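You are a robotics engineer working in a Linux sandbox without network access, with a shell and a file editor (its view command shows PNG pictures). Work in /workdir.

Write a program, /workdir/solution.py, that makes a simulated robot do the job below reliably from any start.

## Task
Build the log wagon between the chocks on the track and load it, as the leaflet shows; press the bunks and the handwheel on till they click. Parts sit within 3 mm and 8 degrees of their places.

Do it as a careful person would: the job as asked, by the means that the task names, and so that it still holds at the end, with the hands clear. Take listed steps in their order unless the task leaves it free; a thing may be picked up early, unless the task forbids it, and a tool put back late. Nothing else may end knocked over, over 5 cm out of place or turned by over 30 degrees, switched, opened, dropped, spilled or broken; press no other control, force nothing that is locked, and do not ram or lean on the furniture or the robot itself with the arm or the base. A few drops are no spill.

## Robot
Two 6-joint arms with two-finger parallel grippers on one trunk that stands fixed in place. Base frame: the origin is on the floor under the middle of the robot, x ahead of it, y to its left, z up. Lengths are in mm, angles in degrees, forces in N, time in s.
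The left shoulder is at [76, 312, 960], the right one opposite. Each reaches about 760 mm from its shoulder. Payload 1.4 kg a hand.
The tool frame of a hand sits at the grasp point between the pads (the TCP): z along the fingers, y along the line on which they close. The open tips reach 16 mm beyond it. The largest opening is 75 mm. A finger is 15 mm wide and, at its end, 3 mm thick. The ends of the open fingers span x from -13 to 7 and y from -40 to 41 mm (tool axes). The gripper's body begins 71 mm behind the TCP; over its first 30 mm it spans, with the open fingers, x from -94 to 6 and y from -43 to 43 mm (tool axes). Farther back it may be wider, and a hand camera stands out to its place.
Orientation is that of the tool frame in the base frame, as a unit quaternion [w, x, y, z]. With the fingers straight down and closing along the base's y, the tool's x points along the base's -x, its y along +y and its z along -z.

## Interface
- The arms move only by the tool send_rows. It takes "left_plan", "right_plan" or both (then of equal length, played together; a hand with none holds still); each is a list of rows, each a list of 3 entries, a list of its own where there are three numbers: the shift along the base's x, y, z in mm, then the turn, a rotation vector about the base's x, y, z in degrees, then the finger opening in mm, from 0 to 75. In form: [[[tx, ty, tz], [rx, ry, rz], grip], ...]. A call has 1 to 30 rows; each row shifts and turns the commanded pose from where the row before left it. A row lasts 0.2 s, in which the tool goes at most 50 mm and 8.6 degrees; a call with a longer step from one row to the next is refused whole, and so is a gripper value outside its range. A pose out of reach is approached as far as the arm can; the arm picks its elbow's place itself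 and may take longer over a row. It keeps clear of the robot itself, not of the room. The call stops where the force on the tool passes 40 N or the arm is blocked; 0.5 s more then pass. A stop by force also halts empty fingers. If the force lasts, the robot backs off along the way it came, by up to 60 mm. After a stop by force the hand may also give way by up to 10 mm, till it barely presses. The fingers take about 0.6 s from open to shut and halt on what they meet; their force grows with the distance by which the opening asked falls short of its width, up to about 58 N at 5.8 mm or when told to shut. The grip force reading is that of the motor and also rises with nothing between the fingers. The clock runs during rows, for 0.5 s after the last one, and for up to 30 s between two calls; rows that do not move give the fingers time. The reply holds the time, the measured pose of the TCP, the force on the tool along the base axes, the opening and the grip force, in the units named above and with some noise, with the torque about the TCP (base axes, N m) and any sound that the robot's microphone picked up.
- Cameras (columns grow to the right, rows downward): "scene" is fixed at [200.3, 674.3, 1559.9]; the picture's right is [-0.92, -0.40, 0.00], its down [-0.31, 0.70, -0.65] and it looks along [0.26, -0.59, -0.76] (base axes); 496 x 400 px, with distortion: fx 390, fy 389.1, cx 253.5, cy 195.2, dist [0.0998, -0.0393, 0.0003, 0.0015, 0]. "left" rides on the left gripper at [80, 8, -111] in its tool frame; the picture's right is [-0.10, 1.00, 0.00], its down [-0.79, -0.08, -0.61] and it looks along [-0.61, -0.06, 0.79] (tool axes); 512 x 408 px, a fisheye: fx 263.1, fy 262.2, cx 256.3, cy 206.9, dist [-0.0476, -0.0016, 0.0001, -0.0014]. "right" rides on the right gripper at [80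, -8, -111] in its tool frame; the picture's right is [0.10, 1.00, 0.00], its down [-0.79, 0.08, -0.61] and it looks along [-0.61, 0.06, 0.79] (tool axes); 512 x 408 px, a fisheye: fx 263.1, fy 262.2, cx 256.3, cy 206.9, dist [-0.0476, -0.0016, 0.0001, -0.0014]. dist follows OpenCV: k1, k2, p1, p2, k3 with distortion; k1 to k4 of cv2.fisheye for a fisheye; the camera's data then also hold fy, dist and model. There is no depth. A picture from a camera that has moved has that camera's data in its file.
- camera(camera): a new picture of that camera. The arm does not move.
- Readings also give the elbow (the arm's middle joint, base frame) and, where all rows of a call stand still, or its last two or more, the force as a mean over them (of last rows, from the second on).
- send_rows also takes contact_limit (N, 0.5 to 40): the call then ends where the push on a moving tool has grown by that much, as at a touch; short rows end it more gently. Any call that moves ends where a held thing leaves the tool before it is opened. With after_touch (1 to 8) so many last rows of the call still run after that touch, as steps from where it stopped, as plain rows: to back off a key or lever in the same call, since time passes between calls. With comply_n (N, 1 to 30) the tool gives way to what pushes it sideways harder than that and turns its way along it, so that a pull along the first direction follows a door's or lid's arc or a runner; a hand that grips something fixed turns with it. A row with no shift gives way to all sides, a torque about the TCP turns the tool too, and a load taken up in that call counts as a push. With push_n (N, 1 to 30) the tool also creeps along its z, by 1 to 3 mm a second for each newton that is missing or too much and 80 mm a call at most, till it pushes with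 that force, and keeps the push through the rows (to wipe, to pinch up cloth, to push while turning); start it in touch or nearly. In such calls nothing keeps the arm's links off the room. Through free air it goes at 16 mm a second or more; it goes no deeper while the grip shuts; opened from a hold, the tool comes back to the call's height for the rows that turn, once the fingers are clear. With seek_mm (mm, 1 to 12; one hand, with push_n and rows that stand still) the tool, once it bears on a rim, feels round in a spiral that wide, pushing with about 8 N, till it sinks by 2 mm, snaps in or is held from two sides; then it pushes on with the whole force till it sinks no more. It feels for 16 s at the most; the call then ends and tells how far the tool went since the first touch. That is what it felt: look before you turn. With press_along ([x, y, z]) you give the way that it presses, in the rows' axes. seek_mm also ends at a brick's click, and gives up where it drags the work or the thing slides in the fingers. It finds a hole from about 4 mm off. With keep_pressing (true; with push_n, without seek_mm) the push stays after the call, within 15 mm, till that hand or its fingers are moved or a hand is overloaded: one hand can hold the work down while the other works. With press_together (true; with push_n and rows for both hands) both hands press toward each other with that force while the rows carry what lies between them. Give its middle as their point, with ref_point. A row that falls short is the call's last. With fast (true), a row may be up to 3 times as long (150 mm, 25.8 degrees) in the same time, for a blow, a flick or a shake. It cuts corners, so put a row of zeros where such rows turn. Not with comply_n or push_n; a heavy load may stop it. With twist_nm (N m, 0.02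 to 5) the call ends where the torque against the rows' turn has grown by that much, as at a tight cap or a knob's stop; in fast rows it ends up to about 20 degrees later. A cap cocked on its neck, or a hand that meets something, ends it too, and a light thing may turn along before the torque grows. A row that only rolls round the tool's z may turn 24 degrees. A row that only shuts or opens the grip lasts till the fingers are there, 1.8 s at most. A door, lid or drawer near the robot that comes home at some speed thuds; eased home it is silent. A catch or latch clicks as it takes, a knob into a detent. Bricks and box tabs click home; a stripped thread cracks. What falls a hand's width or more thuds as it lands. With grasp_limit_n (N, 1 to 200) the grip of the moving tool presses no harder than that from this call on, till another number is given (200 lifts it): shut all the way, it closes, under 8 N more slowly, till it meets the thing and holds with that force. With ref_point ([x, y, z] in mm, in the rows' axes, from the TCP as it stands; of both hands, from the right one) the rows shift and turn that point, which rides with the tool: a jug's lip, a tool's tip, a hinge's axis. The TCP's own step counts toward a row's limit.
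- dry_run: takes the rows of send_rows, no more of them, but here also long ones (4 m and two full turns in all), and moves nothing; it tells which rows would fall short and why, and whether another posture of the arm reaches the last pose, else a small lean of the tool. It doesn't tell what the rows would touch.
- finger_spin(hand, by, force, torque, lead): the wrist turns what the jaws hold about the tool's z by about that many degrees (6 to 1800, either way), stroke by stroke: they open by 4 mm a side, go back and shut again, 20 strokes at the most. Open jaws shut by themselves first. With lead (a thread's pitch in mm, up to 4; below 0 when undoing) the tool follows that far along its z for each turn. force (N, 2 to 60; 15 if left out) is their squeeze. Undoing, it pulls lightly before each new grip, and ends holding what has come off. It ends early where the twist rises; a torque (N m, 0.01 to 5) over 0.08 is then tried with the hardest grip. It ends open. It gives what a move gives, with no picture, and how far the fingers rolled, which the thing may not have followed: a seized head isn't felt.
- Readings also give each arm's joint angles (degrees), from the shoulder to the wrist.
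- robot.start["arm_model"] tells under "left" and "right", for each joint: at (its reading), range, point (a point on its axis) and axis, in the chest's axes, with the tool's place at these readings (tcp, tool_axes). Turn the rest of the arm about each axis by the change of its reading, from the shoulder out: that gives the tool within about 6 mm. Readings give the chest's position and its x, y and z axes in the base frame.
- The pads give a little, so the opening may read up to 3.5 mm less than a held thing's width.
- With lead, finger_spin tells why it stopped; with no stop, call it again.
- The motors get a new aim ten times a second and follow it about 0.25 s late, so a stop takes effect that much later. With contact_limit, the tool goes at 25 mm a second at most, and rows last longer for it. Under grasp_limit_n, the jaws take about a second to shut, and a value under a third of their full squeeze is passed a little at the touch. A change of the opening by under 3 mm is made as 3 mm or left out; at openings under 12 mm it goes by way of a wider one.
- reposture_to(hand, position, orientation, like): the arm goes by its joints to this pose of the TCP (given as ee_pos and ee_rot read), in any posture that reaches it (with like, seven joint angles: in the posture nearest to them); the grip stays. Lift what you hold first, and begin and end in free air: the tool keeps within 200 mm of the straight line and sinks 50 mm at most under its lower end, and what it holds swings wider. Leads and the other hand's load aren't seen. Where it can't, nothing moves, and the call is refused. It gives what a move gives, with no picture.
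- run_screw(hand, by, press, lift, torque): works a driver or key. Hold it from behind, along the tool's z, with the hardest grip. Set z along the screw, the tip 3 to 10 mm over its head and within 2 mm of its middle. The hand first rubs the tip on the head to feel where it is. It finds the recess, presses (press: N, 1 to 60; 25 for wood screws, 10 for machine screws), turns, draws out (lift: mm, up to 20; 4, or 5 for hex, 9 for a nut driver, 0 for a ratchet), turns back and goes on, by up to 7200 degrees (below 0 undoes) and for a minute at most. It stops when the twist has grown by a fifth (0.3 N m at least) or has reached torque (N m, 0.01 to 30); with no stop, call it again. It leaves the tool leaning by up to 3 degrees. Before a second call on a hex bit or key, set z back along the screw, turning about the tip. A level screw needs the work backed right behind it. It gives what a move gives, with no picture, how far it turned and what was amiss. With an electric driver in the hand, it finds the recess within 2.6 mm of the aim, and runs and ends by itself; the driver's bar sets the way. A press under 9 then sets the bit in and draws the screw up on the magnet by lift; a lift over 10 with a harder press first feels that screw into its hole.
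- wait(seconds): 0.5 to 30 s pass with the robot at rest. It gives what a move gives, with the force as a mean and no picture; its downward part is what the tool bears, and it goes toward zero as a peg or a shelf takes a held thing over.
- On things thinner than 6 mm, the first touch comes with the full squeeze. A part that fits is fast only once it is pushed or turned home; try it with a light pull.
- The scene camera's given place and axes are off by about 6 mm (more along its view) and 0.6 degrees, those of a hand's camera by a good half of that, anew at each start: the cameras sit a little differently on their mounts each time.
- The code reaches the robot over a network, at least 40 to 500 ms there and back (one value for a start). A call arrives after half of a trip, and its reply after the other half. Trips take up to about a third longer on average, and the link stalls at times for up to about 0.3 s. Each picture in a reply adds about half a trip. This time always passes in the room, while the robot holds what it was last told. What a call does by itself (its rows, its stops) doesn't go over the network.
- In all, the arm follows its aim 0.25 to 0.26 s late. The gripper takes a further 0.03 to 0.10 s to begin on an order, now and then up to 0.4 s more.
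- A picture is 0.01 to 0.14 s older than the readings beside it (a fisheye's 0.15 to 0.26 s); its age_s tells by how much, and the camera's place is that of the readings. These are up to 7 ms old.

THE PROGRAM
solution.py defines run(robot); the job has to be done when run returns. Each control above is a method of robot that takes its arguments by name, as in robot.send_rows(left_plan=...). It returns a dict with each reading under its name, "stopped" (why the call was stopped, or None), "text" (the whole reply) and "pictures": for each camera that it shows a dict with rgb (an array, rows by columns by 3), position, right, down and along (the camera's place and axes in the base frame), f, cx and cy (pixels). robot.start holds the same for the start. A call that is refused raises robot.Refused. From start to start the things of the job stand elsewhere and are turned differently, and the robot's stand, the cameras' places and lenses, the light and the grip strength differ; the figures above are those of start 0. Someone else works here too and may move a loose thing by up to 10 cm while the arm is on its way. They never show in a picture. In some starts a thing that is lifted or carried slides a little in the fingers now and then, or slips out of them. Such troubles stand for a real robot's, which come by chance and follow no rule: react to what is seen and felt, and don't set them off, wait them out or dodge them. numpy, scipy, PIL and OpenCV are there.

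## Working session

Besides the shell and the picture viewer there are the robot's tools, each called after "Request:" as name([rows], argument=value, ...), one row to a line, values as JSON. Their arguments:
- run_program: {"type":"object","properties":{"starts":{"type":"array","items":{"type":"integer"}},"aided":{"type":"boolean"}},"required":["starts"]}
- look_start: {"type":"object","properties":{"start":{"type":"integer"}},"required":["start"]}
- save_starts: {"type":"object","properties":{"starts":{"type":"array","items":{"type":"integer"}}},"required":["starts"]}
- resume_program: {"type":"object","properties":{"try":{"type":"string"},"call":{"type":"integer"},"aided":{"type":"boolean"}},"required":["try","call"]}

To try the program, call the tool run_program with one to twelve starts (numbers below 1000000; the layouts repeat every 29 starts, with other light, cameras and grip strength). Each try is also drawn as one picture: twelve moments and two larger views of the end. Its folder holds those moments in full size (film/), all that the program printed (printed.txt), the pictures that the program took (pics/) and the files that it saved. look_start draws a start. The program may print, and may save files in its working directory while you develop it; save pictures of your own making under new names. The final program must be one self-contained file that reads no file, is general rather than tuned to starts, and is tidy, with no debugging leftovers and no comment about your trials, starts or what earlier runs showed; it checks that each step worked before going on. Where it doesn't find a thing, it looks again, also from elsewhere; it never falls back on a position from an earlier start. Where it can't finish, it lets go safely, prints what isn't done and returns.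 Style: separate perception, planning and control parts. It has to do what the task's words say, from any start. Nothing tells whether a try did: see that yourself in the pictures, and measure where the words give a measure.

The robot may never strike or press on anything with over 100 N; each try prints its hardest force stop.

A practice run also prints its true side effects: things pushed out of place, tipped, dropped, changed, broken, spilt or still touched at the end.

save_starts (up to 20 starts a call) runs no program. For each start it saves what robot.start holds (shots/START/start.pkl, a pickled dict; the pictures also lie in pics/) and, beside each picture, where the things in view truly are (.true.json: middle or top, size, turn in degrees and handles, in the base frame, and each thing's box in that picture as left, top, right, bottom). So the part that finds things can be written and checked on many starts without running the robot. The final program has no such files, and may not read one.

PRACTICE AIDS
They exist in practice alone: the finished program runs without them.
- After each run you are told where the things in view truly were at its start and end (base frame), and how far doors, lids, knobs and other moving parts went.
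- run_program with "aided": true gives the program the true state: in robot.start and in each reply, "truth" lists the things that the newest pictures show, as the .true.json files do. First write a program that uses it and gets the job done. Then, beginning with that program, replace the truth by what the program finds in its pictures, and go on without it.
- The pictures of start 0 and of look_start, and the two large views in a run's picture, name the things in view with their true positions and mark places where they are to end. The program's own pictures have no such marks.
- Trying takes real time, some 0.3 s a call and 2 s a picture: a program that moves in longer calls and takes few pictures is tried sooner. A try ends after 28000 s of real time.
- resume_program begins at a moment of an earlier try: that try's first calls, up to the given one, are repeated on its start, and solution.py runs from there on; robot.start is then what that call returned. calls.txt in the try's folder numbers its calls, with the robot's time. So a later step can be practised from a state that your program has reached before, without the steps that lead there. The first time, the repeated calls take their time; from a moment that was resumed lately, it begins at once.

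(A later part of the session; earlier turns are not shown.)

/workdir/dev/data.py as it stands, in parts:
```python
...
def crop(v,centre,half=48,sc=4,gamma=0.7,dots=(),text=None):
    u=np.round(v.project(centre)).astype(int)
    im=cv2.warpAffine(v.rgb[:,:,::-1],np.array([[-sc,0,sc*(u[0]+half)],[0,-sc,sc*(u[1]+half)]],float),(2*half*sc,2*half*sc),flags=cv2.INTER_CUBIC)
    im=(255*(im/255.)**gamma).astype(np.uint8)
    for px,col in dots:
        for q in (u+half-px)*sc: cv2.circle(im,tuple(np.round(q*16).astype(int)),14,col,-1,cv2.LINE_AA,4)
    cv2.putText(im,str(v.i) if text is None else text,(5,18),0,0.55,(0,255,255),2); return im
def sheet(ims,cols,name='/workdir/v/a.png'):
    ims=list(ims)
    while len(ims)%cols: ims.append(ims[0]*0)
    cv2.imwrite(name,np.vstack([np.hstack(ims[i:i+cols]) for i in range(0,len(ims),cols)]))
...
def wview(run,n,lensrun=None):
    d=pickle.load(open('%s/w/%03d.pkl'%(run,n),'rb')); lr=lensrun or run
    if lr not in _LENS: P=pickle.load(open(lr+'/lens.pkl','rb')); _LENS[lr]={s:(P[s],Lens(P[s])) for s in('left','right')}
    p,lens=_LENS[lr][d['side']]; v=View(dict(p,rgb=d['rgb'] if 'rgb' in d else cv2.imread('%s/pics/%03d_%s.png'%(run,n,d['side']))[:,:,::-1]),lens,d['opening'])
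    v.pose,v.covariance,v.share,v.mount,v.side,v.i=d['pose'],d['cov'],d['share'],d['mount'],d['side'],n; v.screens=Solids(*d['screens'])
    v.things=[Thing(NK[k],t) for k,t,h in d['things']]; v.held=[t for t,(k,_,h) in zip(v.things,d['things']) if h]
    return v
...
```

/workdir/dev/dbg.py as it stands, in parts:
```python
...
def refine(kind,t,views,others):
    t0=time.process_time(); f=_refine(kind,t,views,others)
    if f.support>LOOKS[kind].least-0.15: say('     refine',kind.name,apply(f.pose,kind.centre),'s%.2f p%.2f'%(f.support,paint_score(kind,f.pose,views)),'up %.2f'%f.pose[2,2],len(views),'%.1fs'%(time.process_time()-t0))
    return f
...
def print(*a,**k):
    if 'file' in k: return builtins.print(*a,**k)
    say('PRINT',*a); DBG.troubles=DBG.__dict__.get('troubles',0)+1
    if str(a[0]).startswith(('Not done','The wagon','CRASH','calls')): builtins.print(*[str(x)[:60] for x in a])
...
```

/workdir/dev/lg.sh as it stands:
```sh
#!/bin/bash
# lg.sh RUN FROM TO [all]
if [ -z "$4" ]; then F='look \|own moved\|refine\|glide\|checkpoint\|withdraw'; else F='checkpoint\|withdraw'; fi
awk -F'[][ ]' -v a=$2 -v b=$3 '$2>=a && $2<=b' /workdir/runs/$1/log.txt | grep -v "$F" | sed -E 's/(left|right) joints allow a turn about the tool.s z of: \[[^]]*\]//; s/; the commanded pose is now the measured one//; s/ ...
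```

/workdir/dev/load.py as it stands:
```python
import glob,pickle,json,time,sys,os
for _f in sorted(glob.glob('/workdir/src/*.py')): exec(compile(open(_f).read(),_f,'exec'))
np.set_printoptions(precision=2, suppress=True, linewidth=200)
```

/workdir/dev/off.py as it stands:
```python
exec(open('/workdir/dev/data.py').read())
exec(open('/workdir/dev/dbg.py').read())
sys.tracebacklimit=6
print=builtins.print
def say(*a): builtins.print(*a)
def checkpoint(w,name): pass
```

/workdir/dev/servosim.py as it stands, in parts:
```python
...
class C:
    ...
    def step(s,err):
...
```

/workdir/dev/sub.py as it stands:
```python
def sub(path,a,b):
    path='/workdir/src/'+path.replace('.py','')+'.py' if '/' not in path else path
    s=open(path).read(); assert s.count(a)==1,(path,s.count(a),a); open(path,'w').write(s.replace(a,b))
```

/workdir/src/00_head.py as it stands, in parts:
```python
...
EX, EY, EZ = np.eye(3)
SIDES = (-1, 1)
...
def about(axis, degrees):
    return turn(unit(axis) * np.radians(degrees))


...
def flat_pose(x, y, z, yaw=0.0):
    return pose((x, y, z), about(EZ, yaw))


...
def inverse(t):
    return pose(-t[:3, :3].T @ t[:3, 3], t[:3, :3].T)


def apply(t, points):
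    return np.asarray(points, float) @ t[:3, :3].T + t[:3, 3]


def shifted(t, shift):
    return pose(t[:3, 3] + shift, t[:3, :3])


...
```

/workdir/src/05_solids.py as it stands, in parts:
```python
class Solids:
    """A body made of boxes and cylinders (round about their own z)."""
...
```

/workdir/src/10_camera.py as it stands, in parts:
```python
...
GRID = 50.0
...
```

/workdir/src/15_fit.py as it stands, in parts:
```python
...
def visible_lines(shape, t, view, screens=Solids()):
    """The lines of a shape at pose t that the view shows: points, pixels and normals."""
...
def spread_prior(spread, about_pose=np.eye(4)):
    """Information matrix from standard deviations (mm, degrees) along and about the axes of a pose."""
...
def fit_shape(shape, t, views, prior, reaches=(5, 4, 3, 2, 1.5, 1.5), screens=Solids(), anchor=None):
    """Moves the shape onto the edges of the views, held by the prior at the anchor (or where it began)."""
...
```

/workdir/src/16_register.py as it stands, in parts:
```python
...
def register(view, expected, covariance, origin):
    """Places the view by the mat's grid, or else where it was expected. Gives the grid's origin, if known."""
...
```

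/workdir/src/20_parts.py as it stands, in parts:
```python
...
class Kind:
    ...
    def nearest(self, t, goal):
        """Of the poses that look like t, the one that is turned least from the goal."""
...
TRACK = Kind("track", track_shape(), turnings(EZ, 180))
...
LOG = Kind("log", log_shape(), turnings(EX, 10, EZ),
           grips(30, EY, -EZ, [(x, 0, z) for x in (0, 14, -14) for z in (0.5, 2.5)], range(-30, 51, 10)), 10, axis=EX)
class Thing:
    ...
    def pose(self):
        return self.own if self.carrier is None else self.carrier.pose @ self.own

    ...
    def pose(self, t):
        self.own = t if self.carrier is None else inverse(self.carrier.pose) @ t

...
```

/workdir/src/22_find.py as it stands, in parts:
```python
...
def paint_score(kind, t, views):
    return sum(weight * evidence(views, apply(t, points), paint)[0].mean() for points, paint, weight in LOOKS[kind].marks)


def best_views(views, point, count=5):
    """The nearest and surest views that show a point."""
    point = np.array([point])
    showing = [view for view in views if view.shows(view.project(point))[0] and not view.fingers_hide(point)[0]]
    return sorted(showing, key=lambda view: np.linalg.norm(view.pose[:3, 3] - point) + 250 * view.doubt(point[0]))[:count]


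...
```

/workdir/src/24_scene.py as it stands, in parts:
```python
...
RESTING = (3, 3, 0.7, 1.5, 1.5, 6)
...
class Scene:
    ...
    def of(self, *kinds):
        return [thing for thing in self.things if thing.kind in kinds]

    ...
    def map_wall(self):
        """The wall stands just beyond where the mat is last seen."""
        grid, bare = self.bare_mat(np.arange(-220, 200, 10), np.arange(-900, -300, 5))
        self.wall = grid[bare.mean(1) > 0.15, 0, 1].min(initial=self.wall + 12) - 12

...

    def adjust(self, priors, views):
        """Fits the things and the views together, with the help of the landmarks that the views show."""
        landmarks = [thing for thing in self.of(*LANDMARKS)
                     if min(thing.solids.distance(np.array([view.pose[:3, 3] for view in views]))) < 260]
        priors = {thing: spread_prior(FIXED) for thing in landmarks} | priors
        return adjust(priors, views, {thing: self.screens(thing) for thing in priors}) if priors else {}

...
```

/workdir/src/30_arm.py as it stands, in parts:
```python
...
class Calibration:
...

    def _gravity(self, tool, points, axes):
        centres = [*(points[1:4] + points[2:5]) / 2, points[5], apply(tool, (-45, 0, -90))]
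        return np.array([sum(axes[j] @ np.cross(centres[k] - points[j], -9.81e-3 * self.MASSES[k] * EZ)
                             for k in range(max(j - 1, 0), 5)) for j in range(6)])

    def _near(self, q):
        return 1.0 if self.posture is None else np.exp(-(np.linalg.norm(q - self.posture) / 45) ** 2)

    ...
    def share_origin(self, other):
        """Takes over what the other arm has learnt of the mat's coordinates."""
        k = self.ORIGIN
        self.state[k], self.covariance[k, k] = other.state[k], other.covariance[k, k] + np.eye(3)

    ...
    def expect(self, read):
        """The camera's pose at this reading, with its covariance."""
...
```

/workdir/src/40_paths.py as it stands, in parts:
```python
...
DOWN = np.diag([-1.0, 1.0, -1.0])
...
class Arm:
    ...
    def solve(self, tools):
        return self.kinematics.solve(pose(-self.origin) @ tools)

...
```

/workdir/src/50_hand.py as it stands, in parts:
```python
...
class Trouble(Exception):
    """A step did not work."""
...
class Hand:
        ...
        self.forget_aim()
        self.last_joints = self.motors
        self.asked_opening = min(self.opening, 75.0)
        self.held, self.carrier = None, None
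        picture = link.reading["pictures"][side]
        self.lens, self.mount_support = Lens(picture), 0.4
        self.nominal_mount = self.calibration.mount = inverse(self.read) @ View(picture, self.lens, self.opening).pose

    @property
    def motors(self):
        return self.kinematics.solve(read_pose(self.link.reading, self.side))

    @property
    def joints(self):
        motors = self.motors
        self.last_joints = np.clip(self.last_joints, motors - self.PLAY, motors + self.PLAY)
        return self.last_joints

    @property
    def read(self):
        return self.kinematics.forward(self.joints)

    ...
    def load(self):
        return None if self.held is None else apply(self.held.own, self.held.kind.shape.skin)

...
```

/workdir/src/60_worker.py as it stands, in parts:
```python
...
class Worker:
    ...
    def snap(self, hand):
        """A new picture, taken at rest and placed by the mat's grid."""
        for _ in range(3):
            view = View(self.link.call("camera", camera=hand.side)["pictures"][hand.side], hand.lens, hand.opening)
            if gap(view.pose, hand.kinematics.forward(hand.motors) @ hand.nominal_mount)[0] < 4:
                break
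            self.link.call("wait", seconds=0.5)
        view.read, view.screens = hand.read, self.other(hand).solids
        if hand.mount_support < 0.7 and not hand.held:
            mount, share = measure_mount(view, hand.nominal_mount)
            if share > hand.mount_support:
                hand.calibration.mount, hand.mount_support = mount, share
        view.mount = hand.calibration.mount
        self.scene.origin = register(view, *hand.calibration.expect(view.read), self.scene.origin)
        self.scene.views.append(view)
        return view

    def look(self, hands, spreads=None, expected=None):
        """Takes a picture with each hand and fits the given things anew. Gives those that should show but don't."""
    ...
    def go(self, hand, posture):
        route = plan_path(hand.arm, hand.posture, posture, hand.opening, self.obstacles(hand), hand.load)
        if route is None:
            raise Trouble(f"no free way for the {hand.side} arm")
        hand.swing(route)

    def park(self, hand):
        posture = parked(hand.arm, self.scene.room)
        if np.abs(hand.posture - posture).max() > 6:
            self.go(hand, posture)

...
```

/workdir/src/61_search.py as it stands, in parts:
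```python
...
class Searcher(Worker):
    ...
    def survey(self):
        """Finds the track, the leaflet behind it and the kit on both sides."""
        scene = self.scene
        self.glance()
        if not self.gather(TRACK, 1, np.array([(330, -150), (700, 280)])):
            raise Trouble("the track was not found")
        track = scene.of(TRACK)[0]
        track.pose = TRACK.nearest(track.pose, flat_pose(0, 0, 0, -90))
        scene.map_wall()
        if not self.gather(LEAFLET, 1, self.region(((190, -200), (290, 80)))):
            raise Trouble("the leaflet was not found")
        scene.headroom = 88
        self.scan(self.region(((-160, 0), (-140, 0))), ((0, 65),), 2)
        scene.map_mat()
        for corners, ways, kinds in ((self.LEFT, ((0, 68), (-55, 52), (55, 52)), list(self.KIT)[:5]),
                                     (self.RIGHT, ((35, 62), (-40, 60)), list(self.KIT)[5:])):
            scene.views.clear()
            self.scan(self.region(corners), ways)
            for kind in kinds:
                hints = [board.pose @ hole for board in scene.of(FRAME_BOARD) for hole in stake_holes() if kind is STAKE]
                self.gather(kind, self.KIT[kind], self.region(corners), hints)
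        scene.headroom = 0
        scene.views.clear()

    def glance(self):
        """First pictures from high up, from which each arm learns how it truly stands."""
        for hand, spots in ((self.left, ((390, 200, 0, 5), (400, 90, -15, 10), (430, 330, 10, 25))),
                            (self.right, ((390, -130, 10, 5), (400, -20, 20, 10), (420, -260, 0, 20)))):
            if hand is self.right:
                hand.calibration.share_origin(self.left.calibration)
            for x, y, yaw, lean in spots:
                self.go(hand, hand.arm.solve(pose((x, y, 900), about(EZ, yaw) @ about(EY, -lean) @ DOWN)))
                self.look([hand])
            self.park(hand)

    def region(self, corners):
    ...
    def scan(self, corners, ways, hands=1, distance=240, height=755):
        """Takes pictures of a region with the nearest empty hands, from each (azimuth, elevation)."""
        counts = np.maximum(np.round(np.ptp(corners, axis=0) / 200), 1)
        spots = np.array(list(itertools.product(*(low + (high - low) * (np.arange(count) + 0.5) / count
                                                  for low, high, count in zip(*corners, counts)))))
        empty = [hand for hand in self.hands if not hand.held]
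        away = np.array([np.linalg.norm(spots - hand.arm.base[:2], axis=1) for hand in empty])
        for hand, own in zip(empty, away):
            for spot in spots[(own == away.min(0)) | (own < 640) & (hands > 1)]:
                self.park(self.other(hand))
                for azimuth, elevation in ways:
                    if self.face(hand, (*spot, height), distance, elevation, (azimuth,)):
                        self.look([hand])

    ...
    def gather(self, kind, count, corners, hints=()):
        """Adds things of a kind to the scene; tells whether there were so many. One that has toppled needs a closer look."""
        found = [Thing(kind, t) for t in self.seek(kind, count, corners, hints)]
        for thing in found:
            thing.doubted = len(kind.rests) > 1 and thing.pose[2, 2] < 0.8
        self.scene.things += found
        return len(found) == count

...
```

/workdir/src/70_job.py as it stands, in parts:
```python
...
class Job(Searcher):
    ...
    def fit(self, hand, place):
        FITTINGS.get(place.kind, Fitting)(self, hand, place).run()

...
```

```bash
cd /workdir && cp -r src dev/src_bak7 && cat > /tmp/e1.py <<'EOF'
exec(open('/workdir/dev/sub.py').read())
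sub('61_search','''        scene = self.scene
        self.glance()
        if not self.gather(TRACK, 1, np.array([(330, -150), (700, 280)])):
            raise Trouble("the track was not found")
        track = scene.of(TRACK)[0]
        track.pose = TRACK.nearest(track.pose, flat_pose(0, 0, 0, -90))
        scene.map_wall()
''','''        scene = self.scene
        self.glance(self.left, ((390, 200, 0, 5), (400, 90, -15, 10), (430, 130, -20, 28), (430, 330, 10, 25)))
        if not self.gather(TRACK, 1, np.array([(330, -150), (700, 280)])):
            raise Trouble("the track was not found")
        self.right.calibration.share_origin(self.left.calibration)
        self.glance(self.right, ((390, -130, 10, 5), (400, -20, 20, 10), (420, -260, 0, 20)))
        track = scene.of(TRACK)[0]
        seen_by_both = refine(TRACK, track.pose, best_views(scene.views, track.centre), Solids())
        track.pose = TRACK.nearest(seen_by_both.pose, flat_pose(0, 0, 0, -90))
        scene.map_wall()
''')
sub('61_search','''    def glance(self):
        """First pictures from high up, from which each arm learns how it truly stands."""
        for hand, spots in ((self.left, ((390, 200, 0, 5), (400, 90, -15, 10), (430, 330, 10, 25))),
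                            (self.right, ((390, -130, 10, 5), (400, -20, 20, 10), (420, -260, 0, 20)))):
            if hand is self.right:
                hand.calibration.share_origin(self.left.calibration)
            for x, y, yaw, lean in spots:
                self.go(hand, hand.arm.solve(pose((x, y, 900), about(EZ, yaw) @ about(EY, -lean) @ DOWN)))
                self.look([hand])
            self.park(hand)
''','''    def glance(self, hand, spots):
        """First pictures from high up, from which an arm learns how it truly stands."""
        for x, y, yaw, lean in spots:
            self.go(hand, hand.arm.solve(pose((x, y, 900), about(EZ, yaw) @ about(EY, -lean) @ DOWN)))
            self.look([hand])
        self.park(hand)
''')
sub('61_search','''        empty = [hand for hand in self.hands if not hand.held]
''','''        empty = [hand for hand in self.hands if hand.calibration.begun and not hand.held]
''')
sub('30_arm','''    def _gravity(self''','''    @property
    def begun(self):
        return self.posture is not None

    def _gravity(self''')
sub('30_arm','''        return 1.0 if self.posture is None else np.exp(-(np.linalg.norm(q - self.posture) / 45) ** 2)''',
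'''        return np.exp(-(np.linalg.norm(q - self.posture) / 45) ** 2) if self.begun else 1.0''')
sub('60_worker','''        self.scene.origin = register(view, *hand.calibration.expect(view.read), self.scene.origin)
''','''        expected, covariance = hand.calibration.expect(view.read)
        self.scene.origin = register(view, expected, covariance, self.scene.origin)
        if view.share and np.trace(covariance[:2, :2]) > 25:
            self.scene.pick_square(view)
''')
sub('24_scene','''    def adjust(self, priors, views):''','''    def pick_square(self, view):
        """Moves a view by whole squares of the mat's grid, which all look alike, to where it fits the track."""
        def merit(step):
            fits = (fit_shape(TRACK.shape, shifted(track.pose, -step), [view], spread_prior(RESTING)) for track in self.of(TRACK))
            return sum(fit.support + 0.3 * paint_score(TRACK, fit.pose, [view]) for fit in fits) - 0.04 * step.any()

        view.pose = shifted(view.pose, max(GRID * np.array(list(itertools.product((0, -1, 1), (0, -1, 1), [0]))), key=merit))

    def adjust(self, priors, views):''')
EOF
python3 /tmp/e1.py; cat /tmp/l1.py; W=170 dev/lg.sh 059_start43 1040 1085 | tail -70
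```

```text
import sys; a=sys.argv[1:]; sys.argv=['x']
exec(open('/workdir/dev/off.py').read())
run=a[0]; ims=[]
for n in map(int,a[1:]):
    v=wview(run,n)
    logs=[t for t in v.things if t.kind is LOG and t.centre[2]>800]
    eye=v.pose[:3,3]
    ends=[apply(logs[0].pose,(75*s,0,0)) for s in SIDES]; end=min(ends,key=lambda e:np.linalg.norm(e-eye))
    dots=[(visible_lines(t.kind.shape,t.pose,v)[1],(0,0,255) if t in v.held else (255,255,0)) for t in logs]
    ims.append(crop(v,end,64,3,0.7,dots))
sheet(ims,4)
1045 align [-0.27 -0.06 11.72] 0.3
1051 (track) 0.28/91 0.65/430 sup 0.59 [540.04 149.24 741.35]
1051 lower 6.5 [1.36 0.41 7.46] 0.5 [0.2 0.3 0.7]
1061 (track) 0.30/85 0.66/430 sup 0.60 [540.06 149.28 741.4 ]
1061 lower 2 [ 0.01 -1.15 0.37] 0.6 [ 1.7 -0.5 3.6]
1063 let_go [ 0.7 0.3 -2. ]
1065 (track) 0.35/76 0.67/430 sup 0.63 [540.08 149.31 741.43]
1065 run RESULT far log [-0.14 1.14 -0.16] 0.4
1065 PLAN near log [ 550.94 -122.14 766.7 ] right cost 4.9 take [ 0.04 0.48 -0.87] 46 put [ 0.56 0.5 -0.66] 38 stage None 5.9s
1079 take opening 28.5
1084 (track) 0.62/123 0.58/451 sup 0.59 [540.1 149.29 741.53]
```

```bash
cd /workdir && awk -F'[][ ]' '$2>=1065 && $2<=1100' runs/059_start43/log.txt | grep -v track | cut -c1-170 | head -40; cat dev/data.py | tail -45
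```

```text
[1065 224s]   look 1064 left share 0.95 innov [ 0.13 -0.12 -1.31  0.1  -0.05  0.02] doubt 0.30
[1065 224s]   look 1065 right share 0.93 innov [ 0.    0.03  0.02 -0.01 -0.01 -0.  ] doubt 0.43
[1065 224s]       log 0.55/108 0.62/90 own moved [-0.15  2.29 -0.53 -0.   -0.69 -0.2 ] at [556.93 149.87 844.33]
[1065 224s]       frame 0.73/224 0.75/461 own moved [-0.06  0.12 -0.01  0.09  0.14  0.06] at [540.33 149.66 774.5 ]
[1065 224s]    run RESULT far log [-0.14  1.14 -0.16] 0.4
[1065 224s] == checkpoint 1065 call 1065
[1065 230s] PLAN near log [ 550.94 -122.14  766.7 ] right cost 4.9 take [ 0.04  0.48 -0.87] 46 put [ 0.56  0.5  -0.66] 38 stage None 5.9s
[1069 231s]   look 1069 right share 0.92 innov [ 1.68 -2.12  2.09  0.23 -0.14 -0.38] doubt 0.43
[1069 231s]       log 0.62/109 own moved [ 0.83 -1.67 -0.11  0.22  0.01  0.61] at [ 551.77 -123.8   766.59]
[1072 231s]   look 1072 right share 0.90 innov [-0.44  0.02 -0.44 -0.11  0.01  0.12] doubt 0.30
[1072 231s]       log 0.57/108 own moved [  0.36 -16.79  -1.31   0.28   0.01   0.1 ] at [ 552.14 -140.6   765.28]
[1075 231s]      glide right left -0.3 off [-1.45 13.58] F [-6.6 -1.   1. ] 3 calls
[1077 231s]   look 1077 right share 0.91 innov [-0.12  1.3   0.37  0.07 -0.12  0.12] doubt 0.27
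[1077 231s]       log 0.51/98 own moved [-0.22 -0.36 -0.12  0.2   0.    0.06] at [ 551.78 -140.97  765.15]
[1079 232s]   look 1079 right share 0.93 innov [-0.01 -0.14 -0.89 -0.14  0.07 -0.04] doubt 0.31
[1079 232s]       log 0.46/98 own moved [ 0.1   0.01  0.16  0.03 -0.07  0.04] at [ 550.38 -141.59  790.16]
[1079 232s]    take opening 28.5
[1084 234s]   look 1083 right share 0.96 innov [-1.63  2.9  -0.93 -0.06 -0.08  0.47] doubt 0.45
[1084 234s]   look 1084 left share 0.79 innov [-0.09  0.3   1.54 -0.4  -0.22 -0.1 ] doubt 0.67
[1084 234s]       log 0.47/97 0.56/89 own moved [ 0.21  0.03  0.38  0.07 -0.68  0.11] at [531.96 148.66 900.43]
[1084 234s]       frame 0.74/185 0.70/469 own moved [-0.29  0.33 -0.34  0.29 -0.02  0.07] at [540.67 149.92 774.27]
[1088 235s]   look 1087 right share 0.97 innov [ 2.37 -1.96  0.67 -0.03 -0.16 -0.28] doubt 0.36
[1088 235s]   look 1088 left share 0.77 innov [-0.07  0.07  0.03  0.03  0.02 -0.02] doubt 0.56
[1088 235s]       log 0.35/95 0.47/67 own moved [-0.26 -0.14 -0.4   0.15 -0.46  0.11] at [530.12 148.19 864.97]
[1088 235s]       frame 0.64/148 0.69/461 own moved [-0.19 -0.15  0.24 -0.1  -0.09 -0.02] at [540.49 150.05 774.57]
[1094 235s]      glide right left 0.2 off [-0.21 -0.24] F [2.3 3.2 0.9] 6 calls
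def load_views(path):
    D=pickle.load(open(path,'rb')); V=[]; lens={}
    for i,d in enumerate(D['views']):
        if d['side'] not in lens: lens[d['side']]=Lens(d['picture'])
        v=View(d['picture'],lens[d['side']],d['opening']); v.pose,v.covariance,v.share,v.mount=d['pose'],d['cov'],d['share'],d['mount']; v.side=d['side']; v.tag=d['tag']; v.i=i; V.append(v)
    return D,V
def upright(v,scale=1.0,gamma=0.8,text=None,dots=()):
    im=v.rgb[:,:,::-1]; im=(255*(im/255.)**gamma).astype(np.uint8)
    im=cv2.resize(cv2.rotate(im,cv2.ROTATE_180),None,fx=scale,fy=scale,interpolation=cv2.INTER_AREA if scale<1 else cv2.INTER_CUBIC)
    for px,col in dots:
        for q in ([511,407]-px+.5)*scale-.5: cv2.circle(im,tuple(np.round(q*16).astype(int)),12,col,-1,cv2.LINE_AA,4)
    cv2.putText(im,str(v.i) if text is None else text,(5,18),0,0.6,(0,255,255),2); return im
def crop(v,centre,half=48,sc=4,gamma=0.7,dots=(),text=None):
    u=np.round(v.project(centre)).astype(int)
    im=cv2.warpAffine(v.rgb[:,:,::-1],np.array([[-sc,0,sc*(u[0]+half)],[0,-sc,sc*(u[1]+half)]],float),(2*half*sc,2*half*sc),flags=cv2.INTER_CUBIC)
    im=(255*(im/255.)**gamma).astype(np.uint8)
    for px,col in dots:
        for q in (u+half-px)*sc: cv2.circle(im,tuple(np.round(q*16).astype(int)),14,col,-1,cv2.LINE_AA,4)
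    cv2.putText(im,str(v.i) if text is None else text,(5,18),0,0.55,(0,255,255),2); return im
def sheet(ims,cols,name='/workdir/v/a.png'):
    ims=list(ims)
    while len(ims)%cols: ims.append(ims[0]*0)
    cv2.imwrite(name,np.vstack([np.hstack(ims[i:i+cols]) for i in range(0,len(ims),cols)]))
KINDS={'wheelset':WHEELSET,'wagon frame':FRAME,'knuckle coupler':COUPLER,'stake':STAKE,'log':LOG,'log bunk':BUNK,'brake handwheel':HANDWHEEL,'chocked track':TRACK,'wagon frame board':FRAME_BOARD,'wheel and log board':LOG_BOARD}
def offset(D): return np.r_[wrapped(D['origin']-[-8.5,-5],50),0]
def truth_things(D):
    out=[]
    for t in D['truth']:
        k=KINDS.get(t['name'])
        if k is None: continue
        h=k.shape.hull; c=(h.min(0)+h.max(0))/2; R=about(EZ,t['yaw'])
        out.append((k,pose(np.array(t['centre'])+offset(D)-R@c,R),t))
    return out
NK={k.name:k for k in list(globals().values()) if isinstance(k,Kind)}
_LENS={}
def wview(run,n,lensrun=None):
    d=pickle.load(open('%s/w/%03d.pkl'%(run,n),'rb')); lr=lensrun or run
    if lr not in _LENS: P=pickle.load(open(lr+'/lens.pkl','rb')); _LENS[lr]={s:(P[s],Lens(P[s])) for s in('left','right')}
    p,lens=_LENS[lr][d['side']]; v=View(dict(p,rgb=d['rgb'] if 'rgb' in d else cv2.imread('%s/pics/%03d_%s.png'%(run,n,d['side']))[:,:,::-1]),lens,d['opening'])
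    v.pose,v.covariance,v.share,v.mount,v.side,v.i=d['pose'],d['cov'],d['share'],d['mount'],d['side'],n; v.screens=Solids(*d['screens'])
    v.things=[Thing(NK[k],t) for k,t,h in d['things']]; v.held=[t for t,(k,_,h) in zip(v.things,d['things']) if h]
    return v
def load_find(path):
    d=pickle.load(open(path,'rb')); run=os.path.dirname(os.path.dirname(path))
    return d,NK[d['kind']],[wview(run,n) for n in d['views']],Solids(*d['others'])
```

```bash
cd /workdir && cat > /tmp/l2.py <<'EOF'
import sys; a=sys.argv[1:]; sys.argv=['x']
exec(open('/workdir/dev/off.py').read())
ims=[]
for spec in a:
    run,n=spec.split(':'); v=wview('runs/'+run,int(n))
    tool=(v.pose@inverse(v.mount))[:3,3]
    log=min([t for t in v.things if t.kind is LOG],key=lambda t:np.linalg.norm(t.centre-tool))
    for s in SIDES:
        ims.append(crop(v,apply(log.pose,(75*s,0,0)),64,2,0.7,[(visible_lines(LOG.shape,log.pose,v)[1][::2],(0,0,255))]))
sheet(ims,6)
EOF
rm -f v/a.png; python3 /tmp/l2.py 059_start43:1069 059_start43:1072 059_start43:1077 059_start43:1083 059_start43:1084 059_start43:1087 059_start43:1088 059_start43:1064 059_start43:1065 2>&1 | tail -3; sed -n 95,160p src/05_solids.py
```

```text
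        for sign in (-1, 1) if is_round else ():
            points, outward = circle(t[:3, 3] + sign * half[2] * axes[2], half[0], step, t[:3, :3])
            found.append(np.stack(np.broadcast_arrays(points, outward, sign * axes[2]), 1))
        for k, a, b in () if is_round else itertools.product(range(3), (-1, 1), (-1, 1)):
            i, j = (k + 1) % 3, (k + 2) % 3
            points = t[:3, 3] + a * half[i] * axes[i] + b * half[j] * axes[j] + np.outer(spaced(half[k], step), axes[k])
            found.append(np.stack(np.broadcast_arrays(points, a * axes[i], b * axes[j]), 1))
    return np.concatenate(found)


def thinned(points, count):
    """So many of the points, spread evenly."""
    chosen, room = [], np.linalg.norm(points - points.mean(0), axis=1) + 1e3
    for _ in range(min(count, len(points))):
        chosen.append(points[room.argmax()])
        room = np.minimum(room, np.linalg.norm(points - chosen[-1], axis=1))
    return np.array(chosen)


class Shape:
    """A rigid thing as the cameras see it: its body, and the lines that show on it, with rings and a slot underneath."""

    def __init__(self, body, step=3.0, drawn=None, rings=(), slot=None):
        self.body, self.step = body, step
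        self.drawn = body if drawn is None else drawn
        edges = sharp_edges(self.drawn, step)
        point, one, other = edges.transpose(1, 0, 2)
        free = [body.distance(point + 0.3 * (a * one + b * other)) > 0 for a, b in ((1, -1), (-1, 1), (1, 1))]
        self.kept = (free[0] == free[1]) & free[2]
        edges = edges[self.kept]
        lines = [np.stack([edges[:, 0], np.cross(edges[:, 1], edges[:, 2]), edges[:, 1], edges[:, 2]], 1)]
        for centre, radius, normal in rings:
            rot = cylinder((0, 0, 0), normal, 1).poses[0, :3, :3]
            points, outward = circle(np.array(centre, float), radius, step / 2, rot)
            lines.append(np.stack(np.broadcast_arrays(points, np.cross(rot[:, 2], outward), rot[:, 2], rot[:, 2]), 1))
        if slot is not None:
            mouth = sharp_edges(slot, step / 2)
            mouth = mouth[mouth[:, 1:, 2].min(1) < -0.5]
            lines.append(np.stack(np.broadcast_arrays(mouth[:, 0], np.cross(mouth[:, 1], mouth[:, 2]), -EZ, -EZ), 1))
        self.lines = np.concatenate(lines)
        self.hull = sharp_edges(body, 8.0)[:, 0]
        shafts = [t[:3, 3] + np.outer(spaced(half[2], 10), t[:3, 2]) + side * half[0] * t[:3, k]
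                  for t, half in zip(body.poses[body.round], body.halves[body.round]) for k in (0, 1) for side in SIDES]
        self.skin = thinned(np.concatenate([self.hull, *shafts]), 90)

    def outline(self, eye):
        """Points and directions of the lines that the eye (given in the shape's axes) sees."""
        points, tangents, one, other = self.lines.transpose(1, 0, 2)
        sight = unit(eye - points)
        facing = np.maximum((sight * one).sum(1), (sight * other).sum(1)) > 0.1
        points, tangents = [points[facing]], [tangents[facing]]
        for t, half in zip(self.drawn.poses[self.drawn.round], self.drawn.halves[self.drawn.round]):
            x, y, _ = (eye - t[:3, 3]) @ t[:3, :3]
            if half[2] < 1.5 or np.hypot(x, y) < 1.5 * half[0]:
                continue
            along = spaced(half[2], self.step)
            for side in (-1, 1):
                angle = np.arctan2(y, x) + side * np.arccos(half[0] / np.hypot(x, y))
                rim = t[:3, 3] + half[0] * (np.cos(angle) * t[:3, 0] + np.sin(angle) * t[:3, 1])
                points.append(rim + np.outer(along, t[:3, 2]))
                tangents.append(np.tile(t[:3, 2], (len(along), 1)))
        points, tangents = np.concatenate(points), np.concatenate(tangents)
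        seen = ~self.body.hides(points, eye) & (np.abs((unit(eye - points) * tangents).sum(1)) < 0.95)
        return points[seen], tangents[seen]
```

View /workdir/v/a.png

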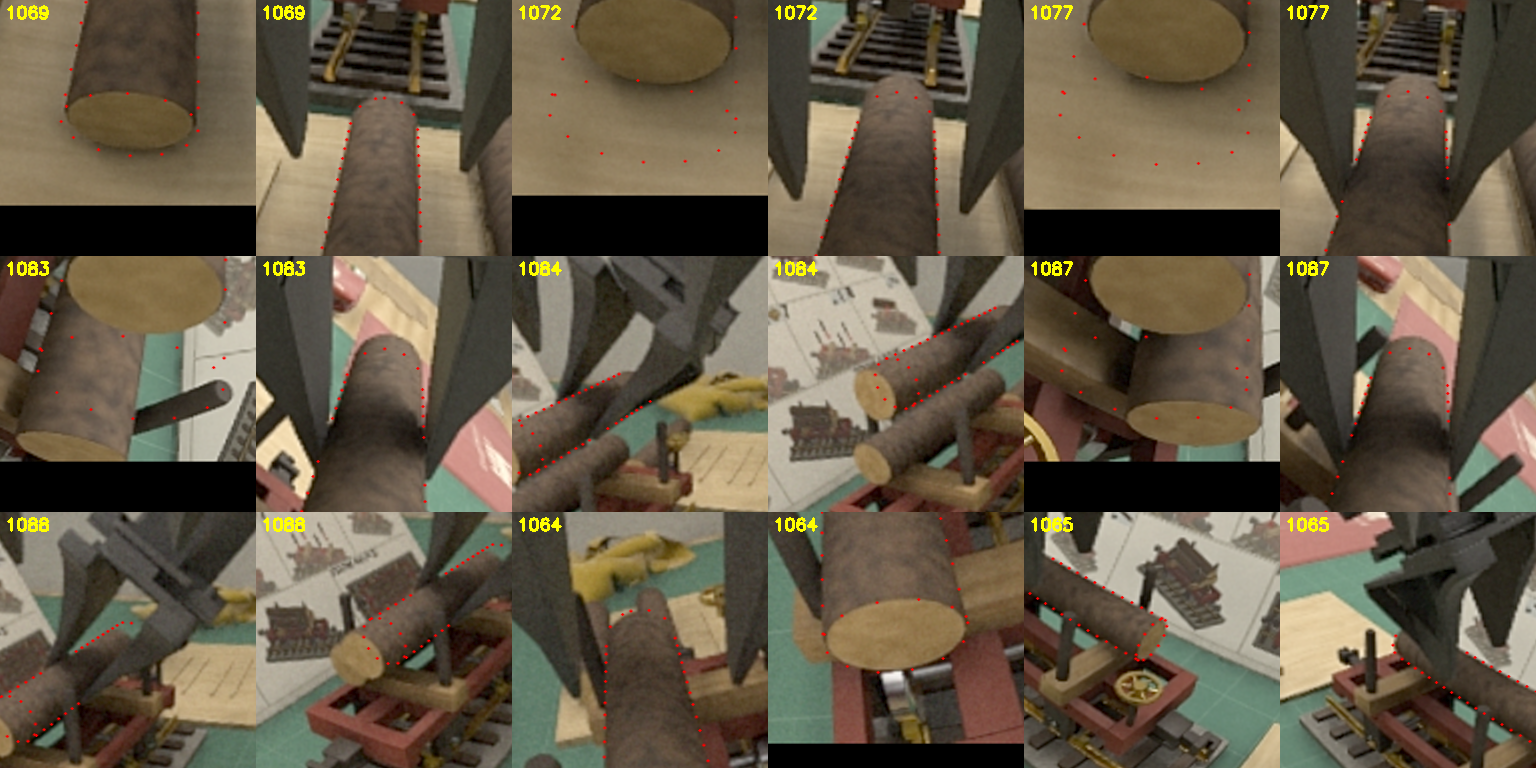

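```bash
cd /workdir && ls runs/059_start29 | grep -v cp_ | head -20; grep -nE "RESULT|PRINT" runs/059_start29/log.txt | tail -8 | cut -c1-150; for r in 29 37 38 39 40 41 44; do grep -E "RESULT.* log|lower 2" runs/059_start$r/log.txt | tail -7 | sed 's/^\[[0-9]* [0-9]*s\] *//' | cut -c1-50 | tr '\n' '|'; echo; done
```

```text
calls.txt
f
film
film.png
lens.pkl
log.txt
o
pics
printed.txt
solution.py
w
1114:[1108 249s] PRINT near log: no hand has room to put it in
1118:[1108 251s] PRINT near log: no hand has room to put it in
1122:[1108 254s] PRINT near log: no hand has room to put it in
1126:[1108 256s] PRINT near log: no hand has room to put it in
1130:[1108 258s] PRINT near log: no hand has room to put it in
1134:[1108 260s] PRINT near log: no hand has room to put it in
1157:[1109 260s] PRINT CRASH  File "solution.py", line 2810, in build
1168:[1109 260s] PRINT calls 1109 cpu 260
lower 2 [-0.05 -0.11  1.31] 0.2 [ 0.1 -0.7  0.1]|lower 2 [0.37 0.72 1.82] 0.2 [0.5 0.  1.1]|run RESULT far log [ 1.06  1.06 -0.14] 0.6|lower 2 [0.32 0.39 2.01] 0.8 [0.9 0.  0.3]|run RESULT near log [-2.9   0.26  0.21] 0.8|lower 2 [0.1  0.17 1.4 ] 0.2 [ 4.2 -0.3  0.7]|run RESULT top log [-0.31  0.38 -0.32] 0.8|
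lower 2 [-0.04 -0.34  1.25] 0.9 [ 2.7 -1.9  1.7]|lower 2 [0.48 0.08 2.4 ] 1.0 [0.6 1.  1.3]|run RESULT far log [ 1.07 -1.51 -0.3 ] 0.4|lower 2 [-0.38  0.54  2.06] 0.8 [ 0.  -2.   0.6]|run RESULT near log [-0.9   0.37 -0.14] 0.7|lower 2 [-0.14  0.28  1.21] 1.1 [-7.2 -3.1  0. ]|run RESULT top log [-0.36 -0.3   0.07] 1.0|
run RESULT far log [-0.1   0.69 -0.47] 0.2|lower 2 [ 0.25 -0.55  0.99] 0.3 [-3.3 -2.5  0.9]|run RESULT near log [-0.67 -1.42 -0.27] 0.2|lower 2 [ 0.89 -0.43  0.24] 0.8 [2.1 1.8 0.9]|run RESULT top log [ 3.15 -0.64 -0.2 ] 0.3|lower 2 [ 0.35  0.08 -0.21] 1.4 [ 2.2 -0.5  0.9]|run RESULT top log [-0.54 -0.44 -1.28] 0.5|
lower 2 [-0.01  0.36  1.22] 1.0 [ 2.4 -0.2  2.4]|lower 2 [-0.08 -0.46  1.77] 0.1 [-4.2  0.1  0. ]|run RESULT far log [-0.22 -2.46  0.4 ] 1.4|lower 2 [-0.41  0.16  2.18] 0.9 [-2.8 -2.6  0.5]|run RESULT near log [-2.16 -0.67 -0.46] 0.1|lower 2 [0.51 0.47 2.18] 1.1 [ 1.5 -0.1  0.3]|run RESULT top log [ 0.53 -1.5  -0.32] 1.1|
lower 2 [-0.03  0.32  1.08] 0.3 [ 1.5 -0.6  1.1]|lower 2 [0.67 0.1  1.76] 0.2 [2.4 2.8 1.6]|run RESULT far log [ 0.45  0.07 -0.29] 0.6|lower 2 [ 0.1  -0.3   0.57] 0.3 [-4.2 -4.4 -0.4]|run RESULT near log [ 0.2   1.54 -0.12] 0.3|lower 2 [-0.27 -0.27  2.14] 0.9 [-2.   1.5  0.2]|run RESULT top log [ 0.15  0.59 -0.19] 1.4|
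lower 2 [0.42 0.37 2.5 ] 0.3 [-0.1  0.   1.4]|run RESULT far log [-1.12 -1.27 -0.32] 0.3|lower 2 [ 0.45 -0.22  0.86] 0.6 [-3.6 -4.2  1.1]|run RESULT near log [0.19 0.06 0.11] 0.5|lower 2 [1.05 1.12 0.48] 0.9 [3.6 1.7 2.1]|lower 2 [-0.33  0.06  1.53] 0.8 [-4.9 -3.8  0.8]|run RESULT top log [-0.06  1.24 -0.36] 0.7|
lower 2 [ 0.32 -0.99  2.37] 0.1 [-5.6  0.6 -1.1]|run RESULT far log [ 0.28 -0.05  0.26] 0.2|lower 2 [-0.2  -0.7   1.93] 0.2 [-2.1  1.8  0.6]|run RESULT near log [-0.99 -1.24  0.45] 0.3|lower 2 [-1.48  0.23  0.95] 0.7 [-0.3  0.4  0.8]|lower 2 [0.13 0.11 4.8 ] 1.2 [-0.3 -0.1  1.5]|run RESULT top log [-0.25  0.86 -1.49] 0.1|
```

```bash
cd /workdir && n=$(grep -n "RESULT near log" runs/059_start29/log.txt | cut -d: -f1); sed -n "$((n-22)),$((n))p" runs/059_start29/log.txt | grep -v track | cut -c1-170; grep "PLAN near log" runs/059_start29/log.txt | head -1 | cut -c1-200;  sed -n 80,233p src/50_hand.py
```

```text
[984 205s]      glide right left -0.1 off [-0.13 -0.4 ] F [ 5.6  4.3 -0.7] 3 calls
[984 205s]    align [ 0.41  0.4  11.44] 0.5
[994 205s]      glide right left 0.2 off [-0.27 -0.04] F [3.1 2.2 0.4] 10 calls
[996 206s]   look 995 right share 0.94 innov [ 0.62 -0.13  0.41 -0.06 -0.07  0.  ] doubt 0.30
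[996 206s]   look 996 left share 0.87 innov [-0.03 -0.26  0.06 -0.03  0.04 -0.06] doubt 0.55
[996 206s]       log 0.52/86 0.56/69 own moved [-0.19  0.05 -0.27  0.07 -0.12  0.17] at [567.44 103.81 851.75]
[996 206s]       frame 0.65/214 0.72/373 own moved [-0.1  -0.06 -0.25 -0.22  0.16  0.06] at [583.17 103.79 774.29]
[996 206s]    lower 6.5 [-0.04 -0.16  7.49] 0.6 [3.1 2.2 0.4]
[1007 206s]      glide right left -0.1 off [ 0.33 -0.29] F [0.9 0.  0.3] 11 calls
[1009 207s]   look 1008 right share 0.95 innov [0.03 0.05 0.41 0.03 0.   0.01] doubt 0.26
[1009 207s]   look 1009 left share 0.90 innov [ 0.54 -0.43  0.15  0.    0.06 -0.01] doubt 0.48
[1009 208s]       log 0.50/83 0.62/70 own moved [ 0.08  0.    0.23 -0.02 -0.04 -0.09] at [568.14 103.56 846.39]
[1009 208s]       frame 0.66/205 0.70/359 own moved [ 0.04  0.09  0.1  -0.02 -0.12  0.05] at [583.28 103.75 774.41]
[1009 208s]    lower 2 [0.32 0.39 2.01] 0.8 [0.9 0.  0.3]
[1011 208s]    let_go [ 3.9  3.4 -0.4]
[1013 209s]   look 1012 right share 0.95 innov [ 0.27 -0.08 -0.58 -0.09 -0.05 -0.09] doubt 0.30
[1013 209s]   look 1013 left share 0.86 innov [-0.1  -0.07  0.07 -0.02 -0.   -0.03] doubt 0.51
[1013 209s]       log 0.68/94 0.60/96 own moved [-3.22 -0.14 -1.8   0.01 -1.13  0.37] at [568.07 106.7  844.68]
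[1013 209s]       frame 0.68/228 0.75/378 own moved [0.04 0.01 0.04 0.01 0.05 0.07] at [583.32 103.75 774.5 ]
[1013 209s]    run RESULT near log [-2.9   0.26  0.21] 0.8
[955 200s] PLAN near log [ 605.12 -183.04  766.28] right cost 4.6 take [ 0.24  0.33 -0.91] 46 put [ 0.61  0.34 -0.72] 38 stage None 3.2s
    @property
    def posture(self):
        return self.arm.solve(self.tool)

    @property
    def opening(self):
        return self.link.reading[self.side + "_opening"]

    @property
    def grips(self):
        """Whether the fingers are shut on something."""
        return self.asked_opening == 0 and self.opening > 1.5

    @property
    def force(self):
        return np.array(self.link.reading[self.side + "_wrist_force"])

    def joints_for(self, tool):
        return self.kinematics.solve(self.calibration.reading_for(tool))

    def rows(self, aims):
        """Rows that take the commanded pose through these joint angles."""
        poses, rows = self.kinematics.forward(np.array([self.aim, *aims])), []
        for a, b in zip(poses, poses[1:]):
            count = int((np.array(gap(a, b)) / (45, 8.2)).max()) + 1
            step = difference(b, a) / count
            rows += [[step[:3].tolist(), np.degrees(step[3:]).tolist(), self.asked_opening]] * count
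        return rows

    def send(self, rows, **options):
        return self.link.call("send_rows", **{self.side + "_plan": rows}, **options)

    def move(self, rows):
        reply = self.send(rows)
        if reply["stopped"] or "out of reach" in reply["text"]:
            self.forget_aim()
            raise Trouble(f"the {self.side} arm was stopped: {reply['stopped'] or 'out of reach'}")

    def still(self, count=1):
        return [[[0.0] * 3, [0.0] * 3, self.asked_opening]] * count

    def forget_aim(self):
        self.aim, self.wander, self.strain = self.motors, np.zeros(6), np.zeros(6)

    def follow(self, path, learn=True):
        """Leads the joints through a list of angles."""
        path, before, first_motors, slack = np.array(path), self.joints, self.motors, self.PLAY + self.TRAIL
        lead, aims = np.clip(self.aim + self.wander - before, -slack, slack), []
        for q, step in zip(path, np.diff(path, axis=0, prepend=before[None])):
            share = np.clip(np.abs(step) / (0.3 * slack), 0, 1)
            lead = share * np.sign(step) * slack + (1 - share) * lead
            aims.append(q + lead)
        points = self.kinematics.forward(np.array([self.aim + self.wander, *aims]))[:, :3, 3]
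        length = np.linalg.norm(np.diff(points, axis=0), axis=1).sum()
        self.wander = self.wander * np.exp(-length / 9)
        aims = self.kinematics.within(aims - self.wander)
        rows = self.rows(aims) + self.still()
        for first in range(0, len(rows), 30):
            self.move(rows[first:first + 30])
        self.aim = aims[-1]
        for q in path:
            self.last_joints = np.where(np.abs(q - path[-1]) > 1.5 * slack, q, self.last_joints)
        if learn:
            self._learn_aim(first_motors, lead, length)

    def _learn_aim(self, before, lead, length):
        """A motor that has moved tells where its aim lies; one that stuck, that it lies near."""
        now, believed = self.motors, self.aim + self.wander
        slid = (np.abs(now - before) > 0.04) & ((length < 30) | (np.abs(lead) > 0.8 * self.TRAIL))
        way = np.sign(now - before if length < 30 else lead)
        surprise = np.where(slid, now + way * self.TRAIL, np.clip(believed, now - self.TRAIL, now + self.TRAIL)) - believed
        size = gap(self.kinematics.forward(believed + surprise), self.kinematics.forward(believed))[0]
        lasting = max(np.interp(length, (20, 150), (0.15, 0.6)), np.interp(size, (2, 6), (0.15, 0.8)))
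        self.aim = self.aim + lasting * surprise
        self.wander = self.wander + (1 - lasting) * np.array([0.6, 0.3, 0.6, 0.1, 0, 0]) * surprise

    def swing(self, route):
        """Goes through true postures by the joints, gently when it carries something."""
        q, stride = self.posture, (14, 5) if self.held else (32, 6.2)
        error = self.joints - q
        final = self.joints_for(self.arm.forward(route[-1])) - route[-1]
        path = []
        for goal in route:
            count = int(np.abs(goal - q).max() / 6) + 1
            while np.abs(goal - q).max() > 0.01:
                leg = np.linspace(q, goal, count + 1)
                poses = self.kinematics.forward(leg)
                if (np.array([gap(a, b) for a, b in zip(poses, poses[1:])]) < stride).all():
                    path += list(leg[1:])
                    break
                count += 1 + count // 5
            q = goal
        if len(path) > 1:
            path.insert(-1, 0.7 * path[-1] + 0.3 * path[-2])
        if path:
            self.follow(np.array(path) + np.linspace(error, final, len(path) + 1)[1:])

    def line(self, tool, step=12.0, learn=True):
        """Goes straight to a true pose."""
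        first, last = self.read, self.calibration.reading_for(tool)
        length, angle = gap(last, first)
        count = int(max(length / step, angle / 4)) + 1
        poses = [nudged(first, difference(last, first) * (k + 1) / count) for k in range(count)]
        self.follow(self.kinematics.solve(np.array(poses)), learn)

    def rise(self, height):
        """Goes up from what it has touched: straight up, but for open fingers, which slide out along their pads."""
        self.line(shifted(self.tool, height * (way_out(self.tool) if self.asked_opening else EZ)), 6, learn=False)

    def shift(self, step):
        """Shifts the commanded pose, with no lead."""
        aim = self.kinematics.within(self.kinematics.solve(shifted(self.kinematics.forward(self.aim), step)))
        self.move(self.rows([aim]) + self.still())
        self.aim = aim

    def bear(self, point, force):
        """Presses straight down with a point of the tool, by leading each joint as far as it gives under that force."""
        tool, points, axes = self.kinematics.chain(self.motors)
        strain = -force * self.GIVE * np.cross(axes, apply(tool, point) - points)[:, 2] / 1000
        count = 2 + int(np.abs(strain - self.strain).max() / 2)
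        aims = self.kinematics.within(self.aim + np.linspace(0, strain - self.strain, count + 1)[1:])
        self.move(self.rows(aims) + self.still(2))
        self.aim, self.strain = aims[-1], self.strain + aims[-1] - self.aim

    def feel_in(self):
        """Feels round with what it holds till that sinks in, and takes the strain off again."""
        self.send(self.still(3), push_n=10, press_along=[0, 0, -1], seek_mm=3)
        self.send(self.still(10), push_n=1.5, press_along=[0, 0, -1])
        self.forget_aim()

    def steer(self, aside):
        """A small step of the command that takes a point of the tool towards a level shift."""
        out = (self.tool[:3, 3] - self.arm.base) * [1, 1, 0]
        sweep = np.radians(np.cross(self.kinematics.axes[0], out))
        swing = aside @ unit(sweep)
        idle = np.sign(swing) * self.PLAY[0] - (self.motors - self.joints)[0]
        return 0.45 * aside / max(np.linalg.norm(aside) / 2.5, 1) + 0.6 * idle * sweep * (abs(swing) > 0.35)

    def glide(self, point, goal, pace=1.0, push=4.0):
        """Comes down steadily until a point of the tool is at the goal's height, steering it to the goal.

        Gives the height left, if the hand is held up though it is led lower by push."""
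        led = height = (apply(self.tool, point) - goal)[2]
        while height > 0.3 and height - led < push + 5 * (self.force[2] < 1.5):
            step = min(pace, height + 0.3)
            self.shift(self.steer((goal - apply(self.tool, point)) * [1, 1, 0]) - step * EZ)
            height = (apply(self.tool, point) - goal)[2]
            led = min(led - step + 0.08, height)
        return height

    def set_opening(self, opening):
        self.asked_opening = float(np.clip(opening, 0, 75))
        self.send(self.still(2))
        return self.opening
```

```bash
cd /workdir && sed -i 's/,64,2,0.7,/,48,4,0.7,/; s/sheet(ims,6)/sheet(ims,4)/' /tmp/l2.py && rm -f v/a.png; python3 /tmp/l2.py 059_start29:1008 059_start29:1009 059_start29:1012 059_start29:1013 2>&1 | tail -3
```

```text
(no output)
```

View /workdir/v/a.png

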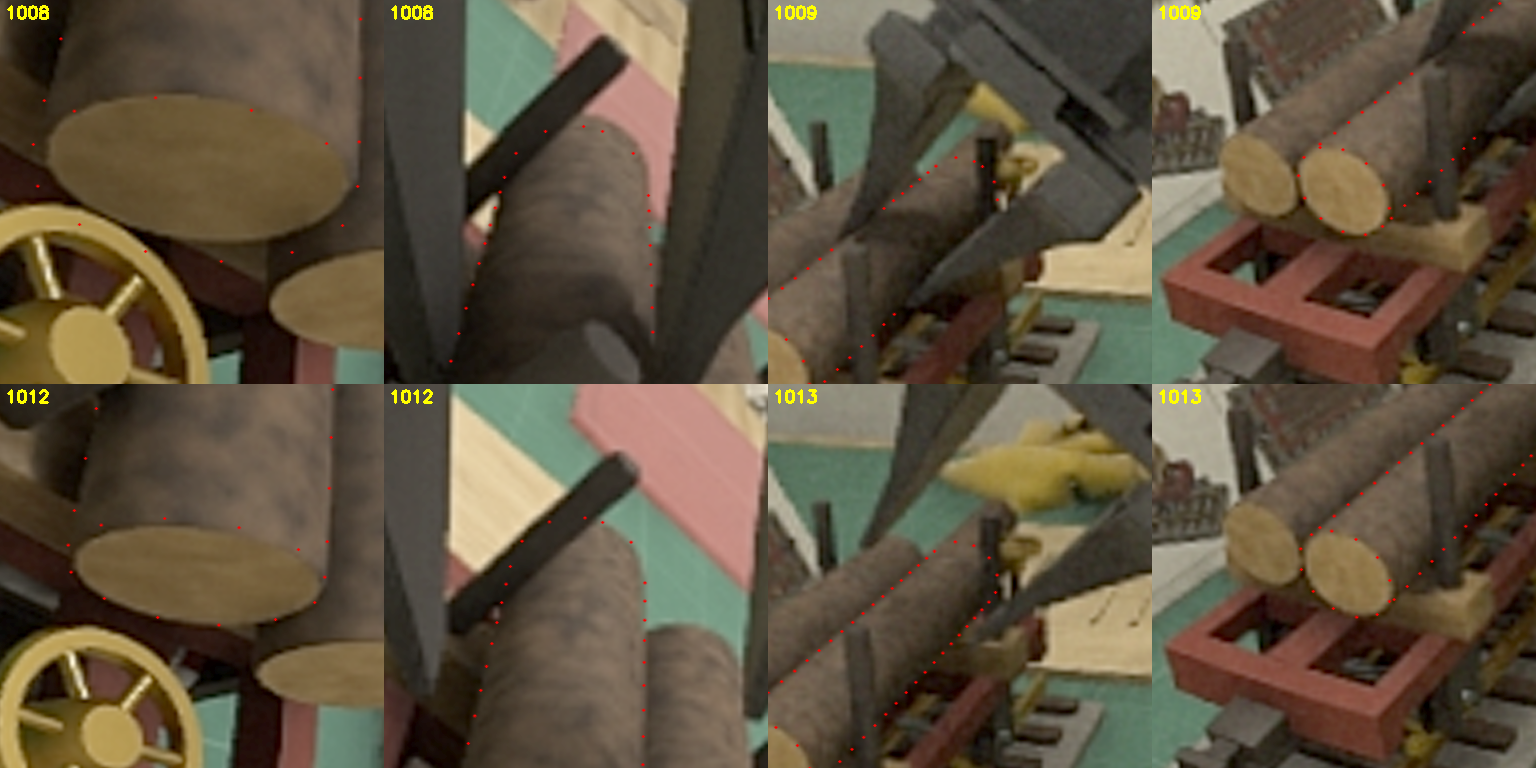

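```bash
cd /workdir && python3 - <<'EOF'
import json,glob,collections
c=collections.Counter()
for f in glob.glob('shots/*/pics/*.true.json')+glob.glob('shots/*/*.true.json'):
    d=json.load(open(f))
    things=d if isinstance(d,list) else d.get('things',[])
    for t in things:
        if t['name']=='log': c[(tuple(t['size']),round(t['centre'][2]))]+=1
print(c.most_common(12))
EOF
```

```text
[(((150.0, 30.0, 30.0), 765), 261)]
```

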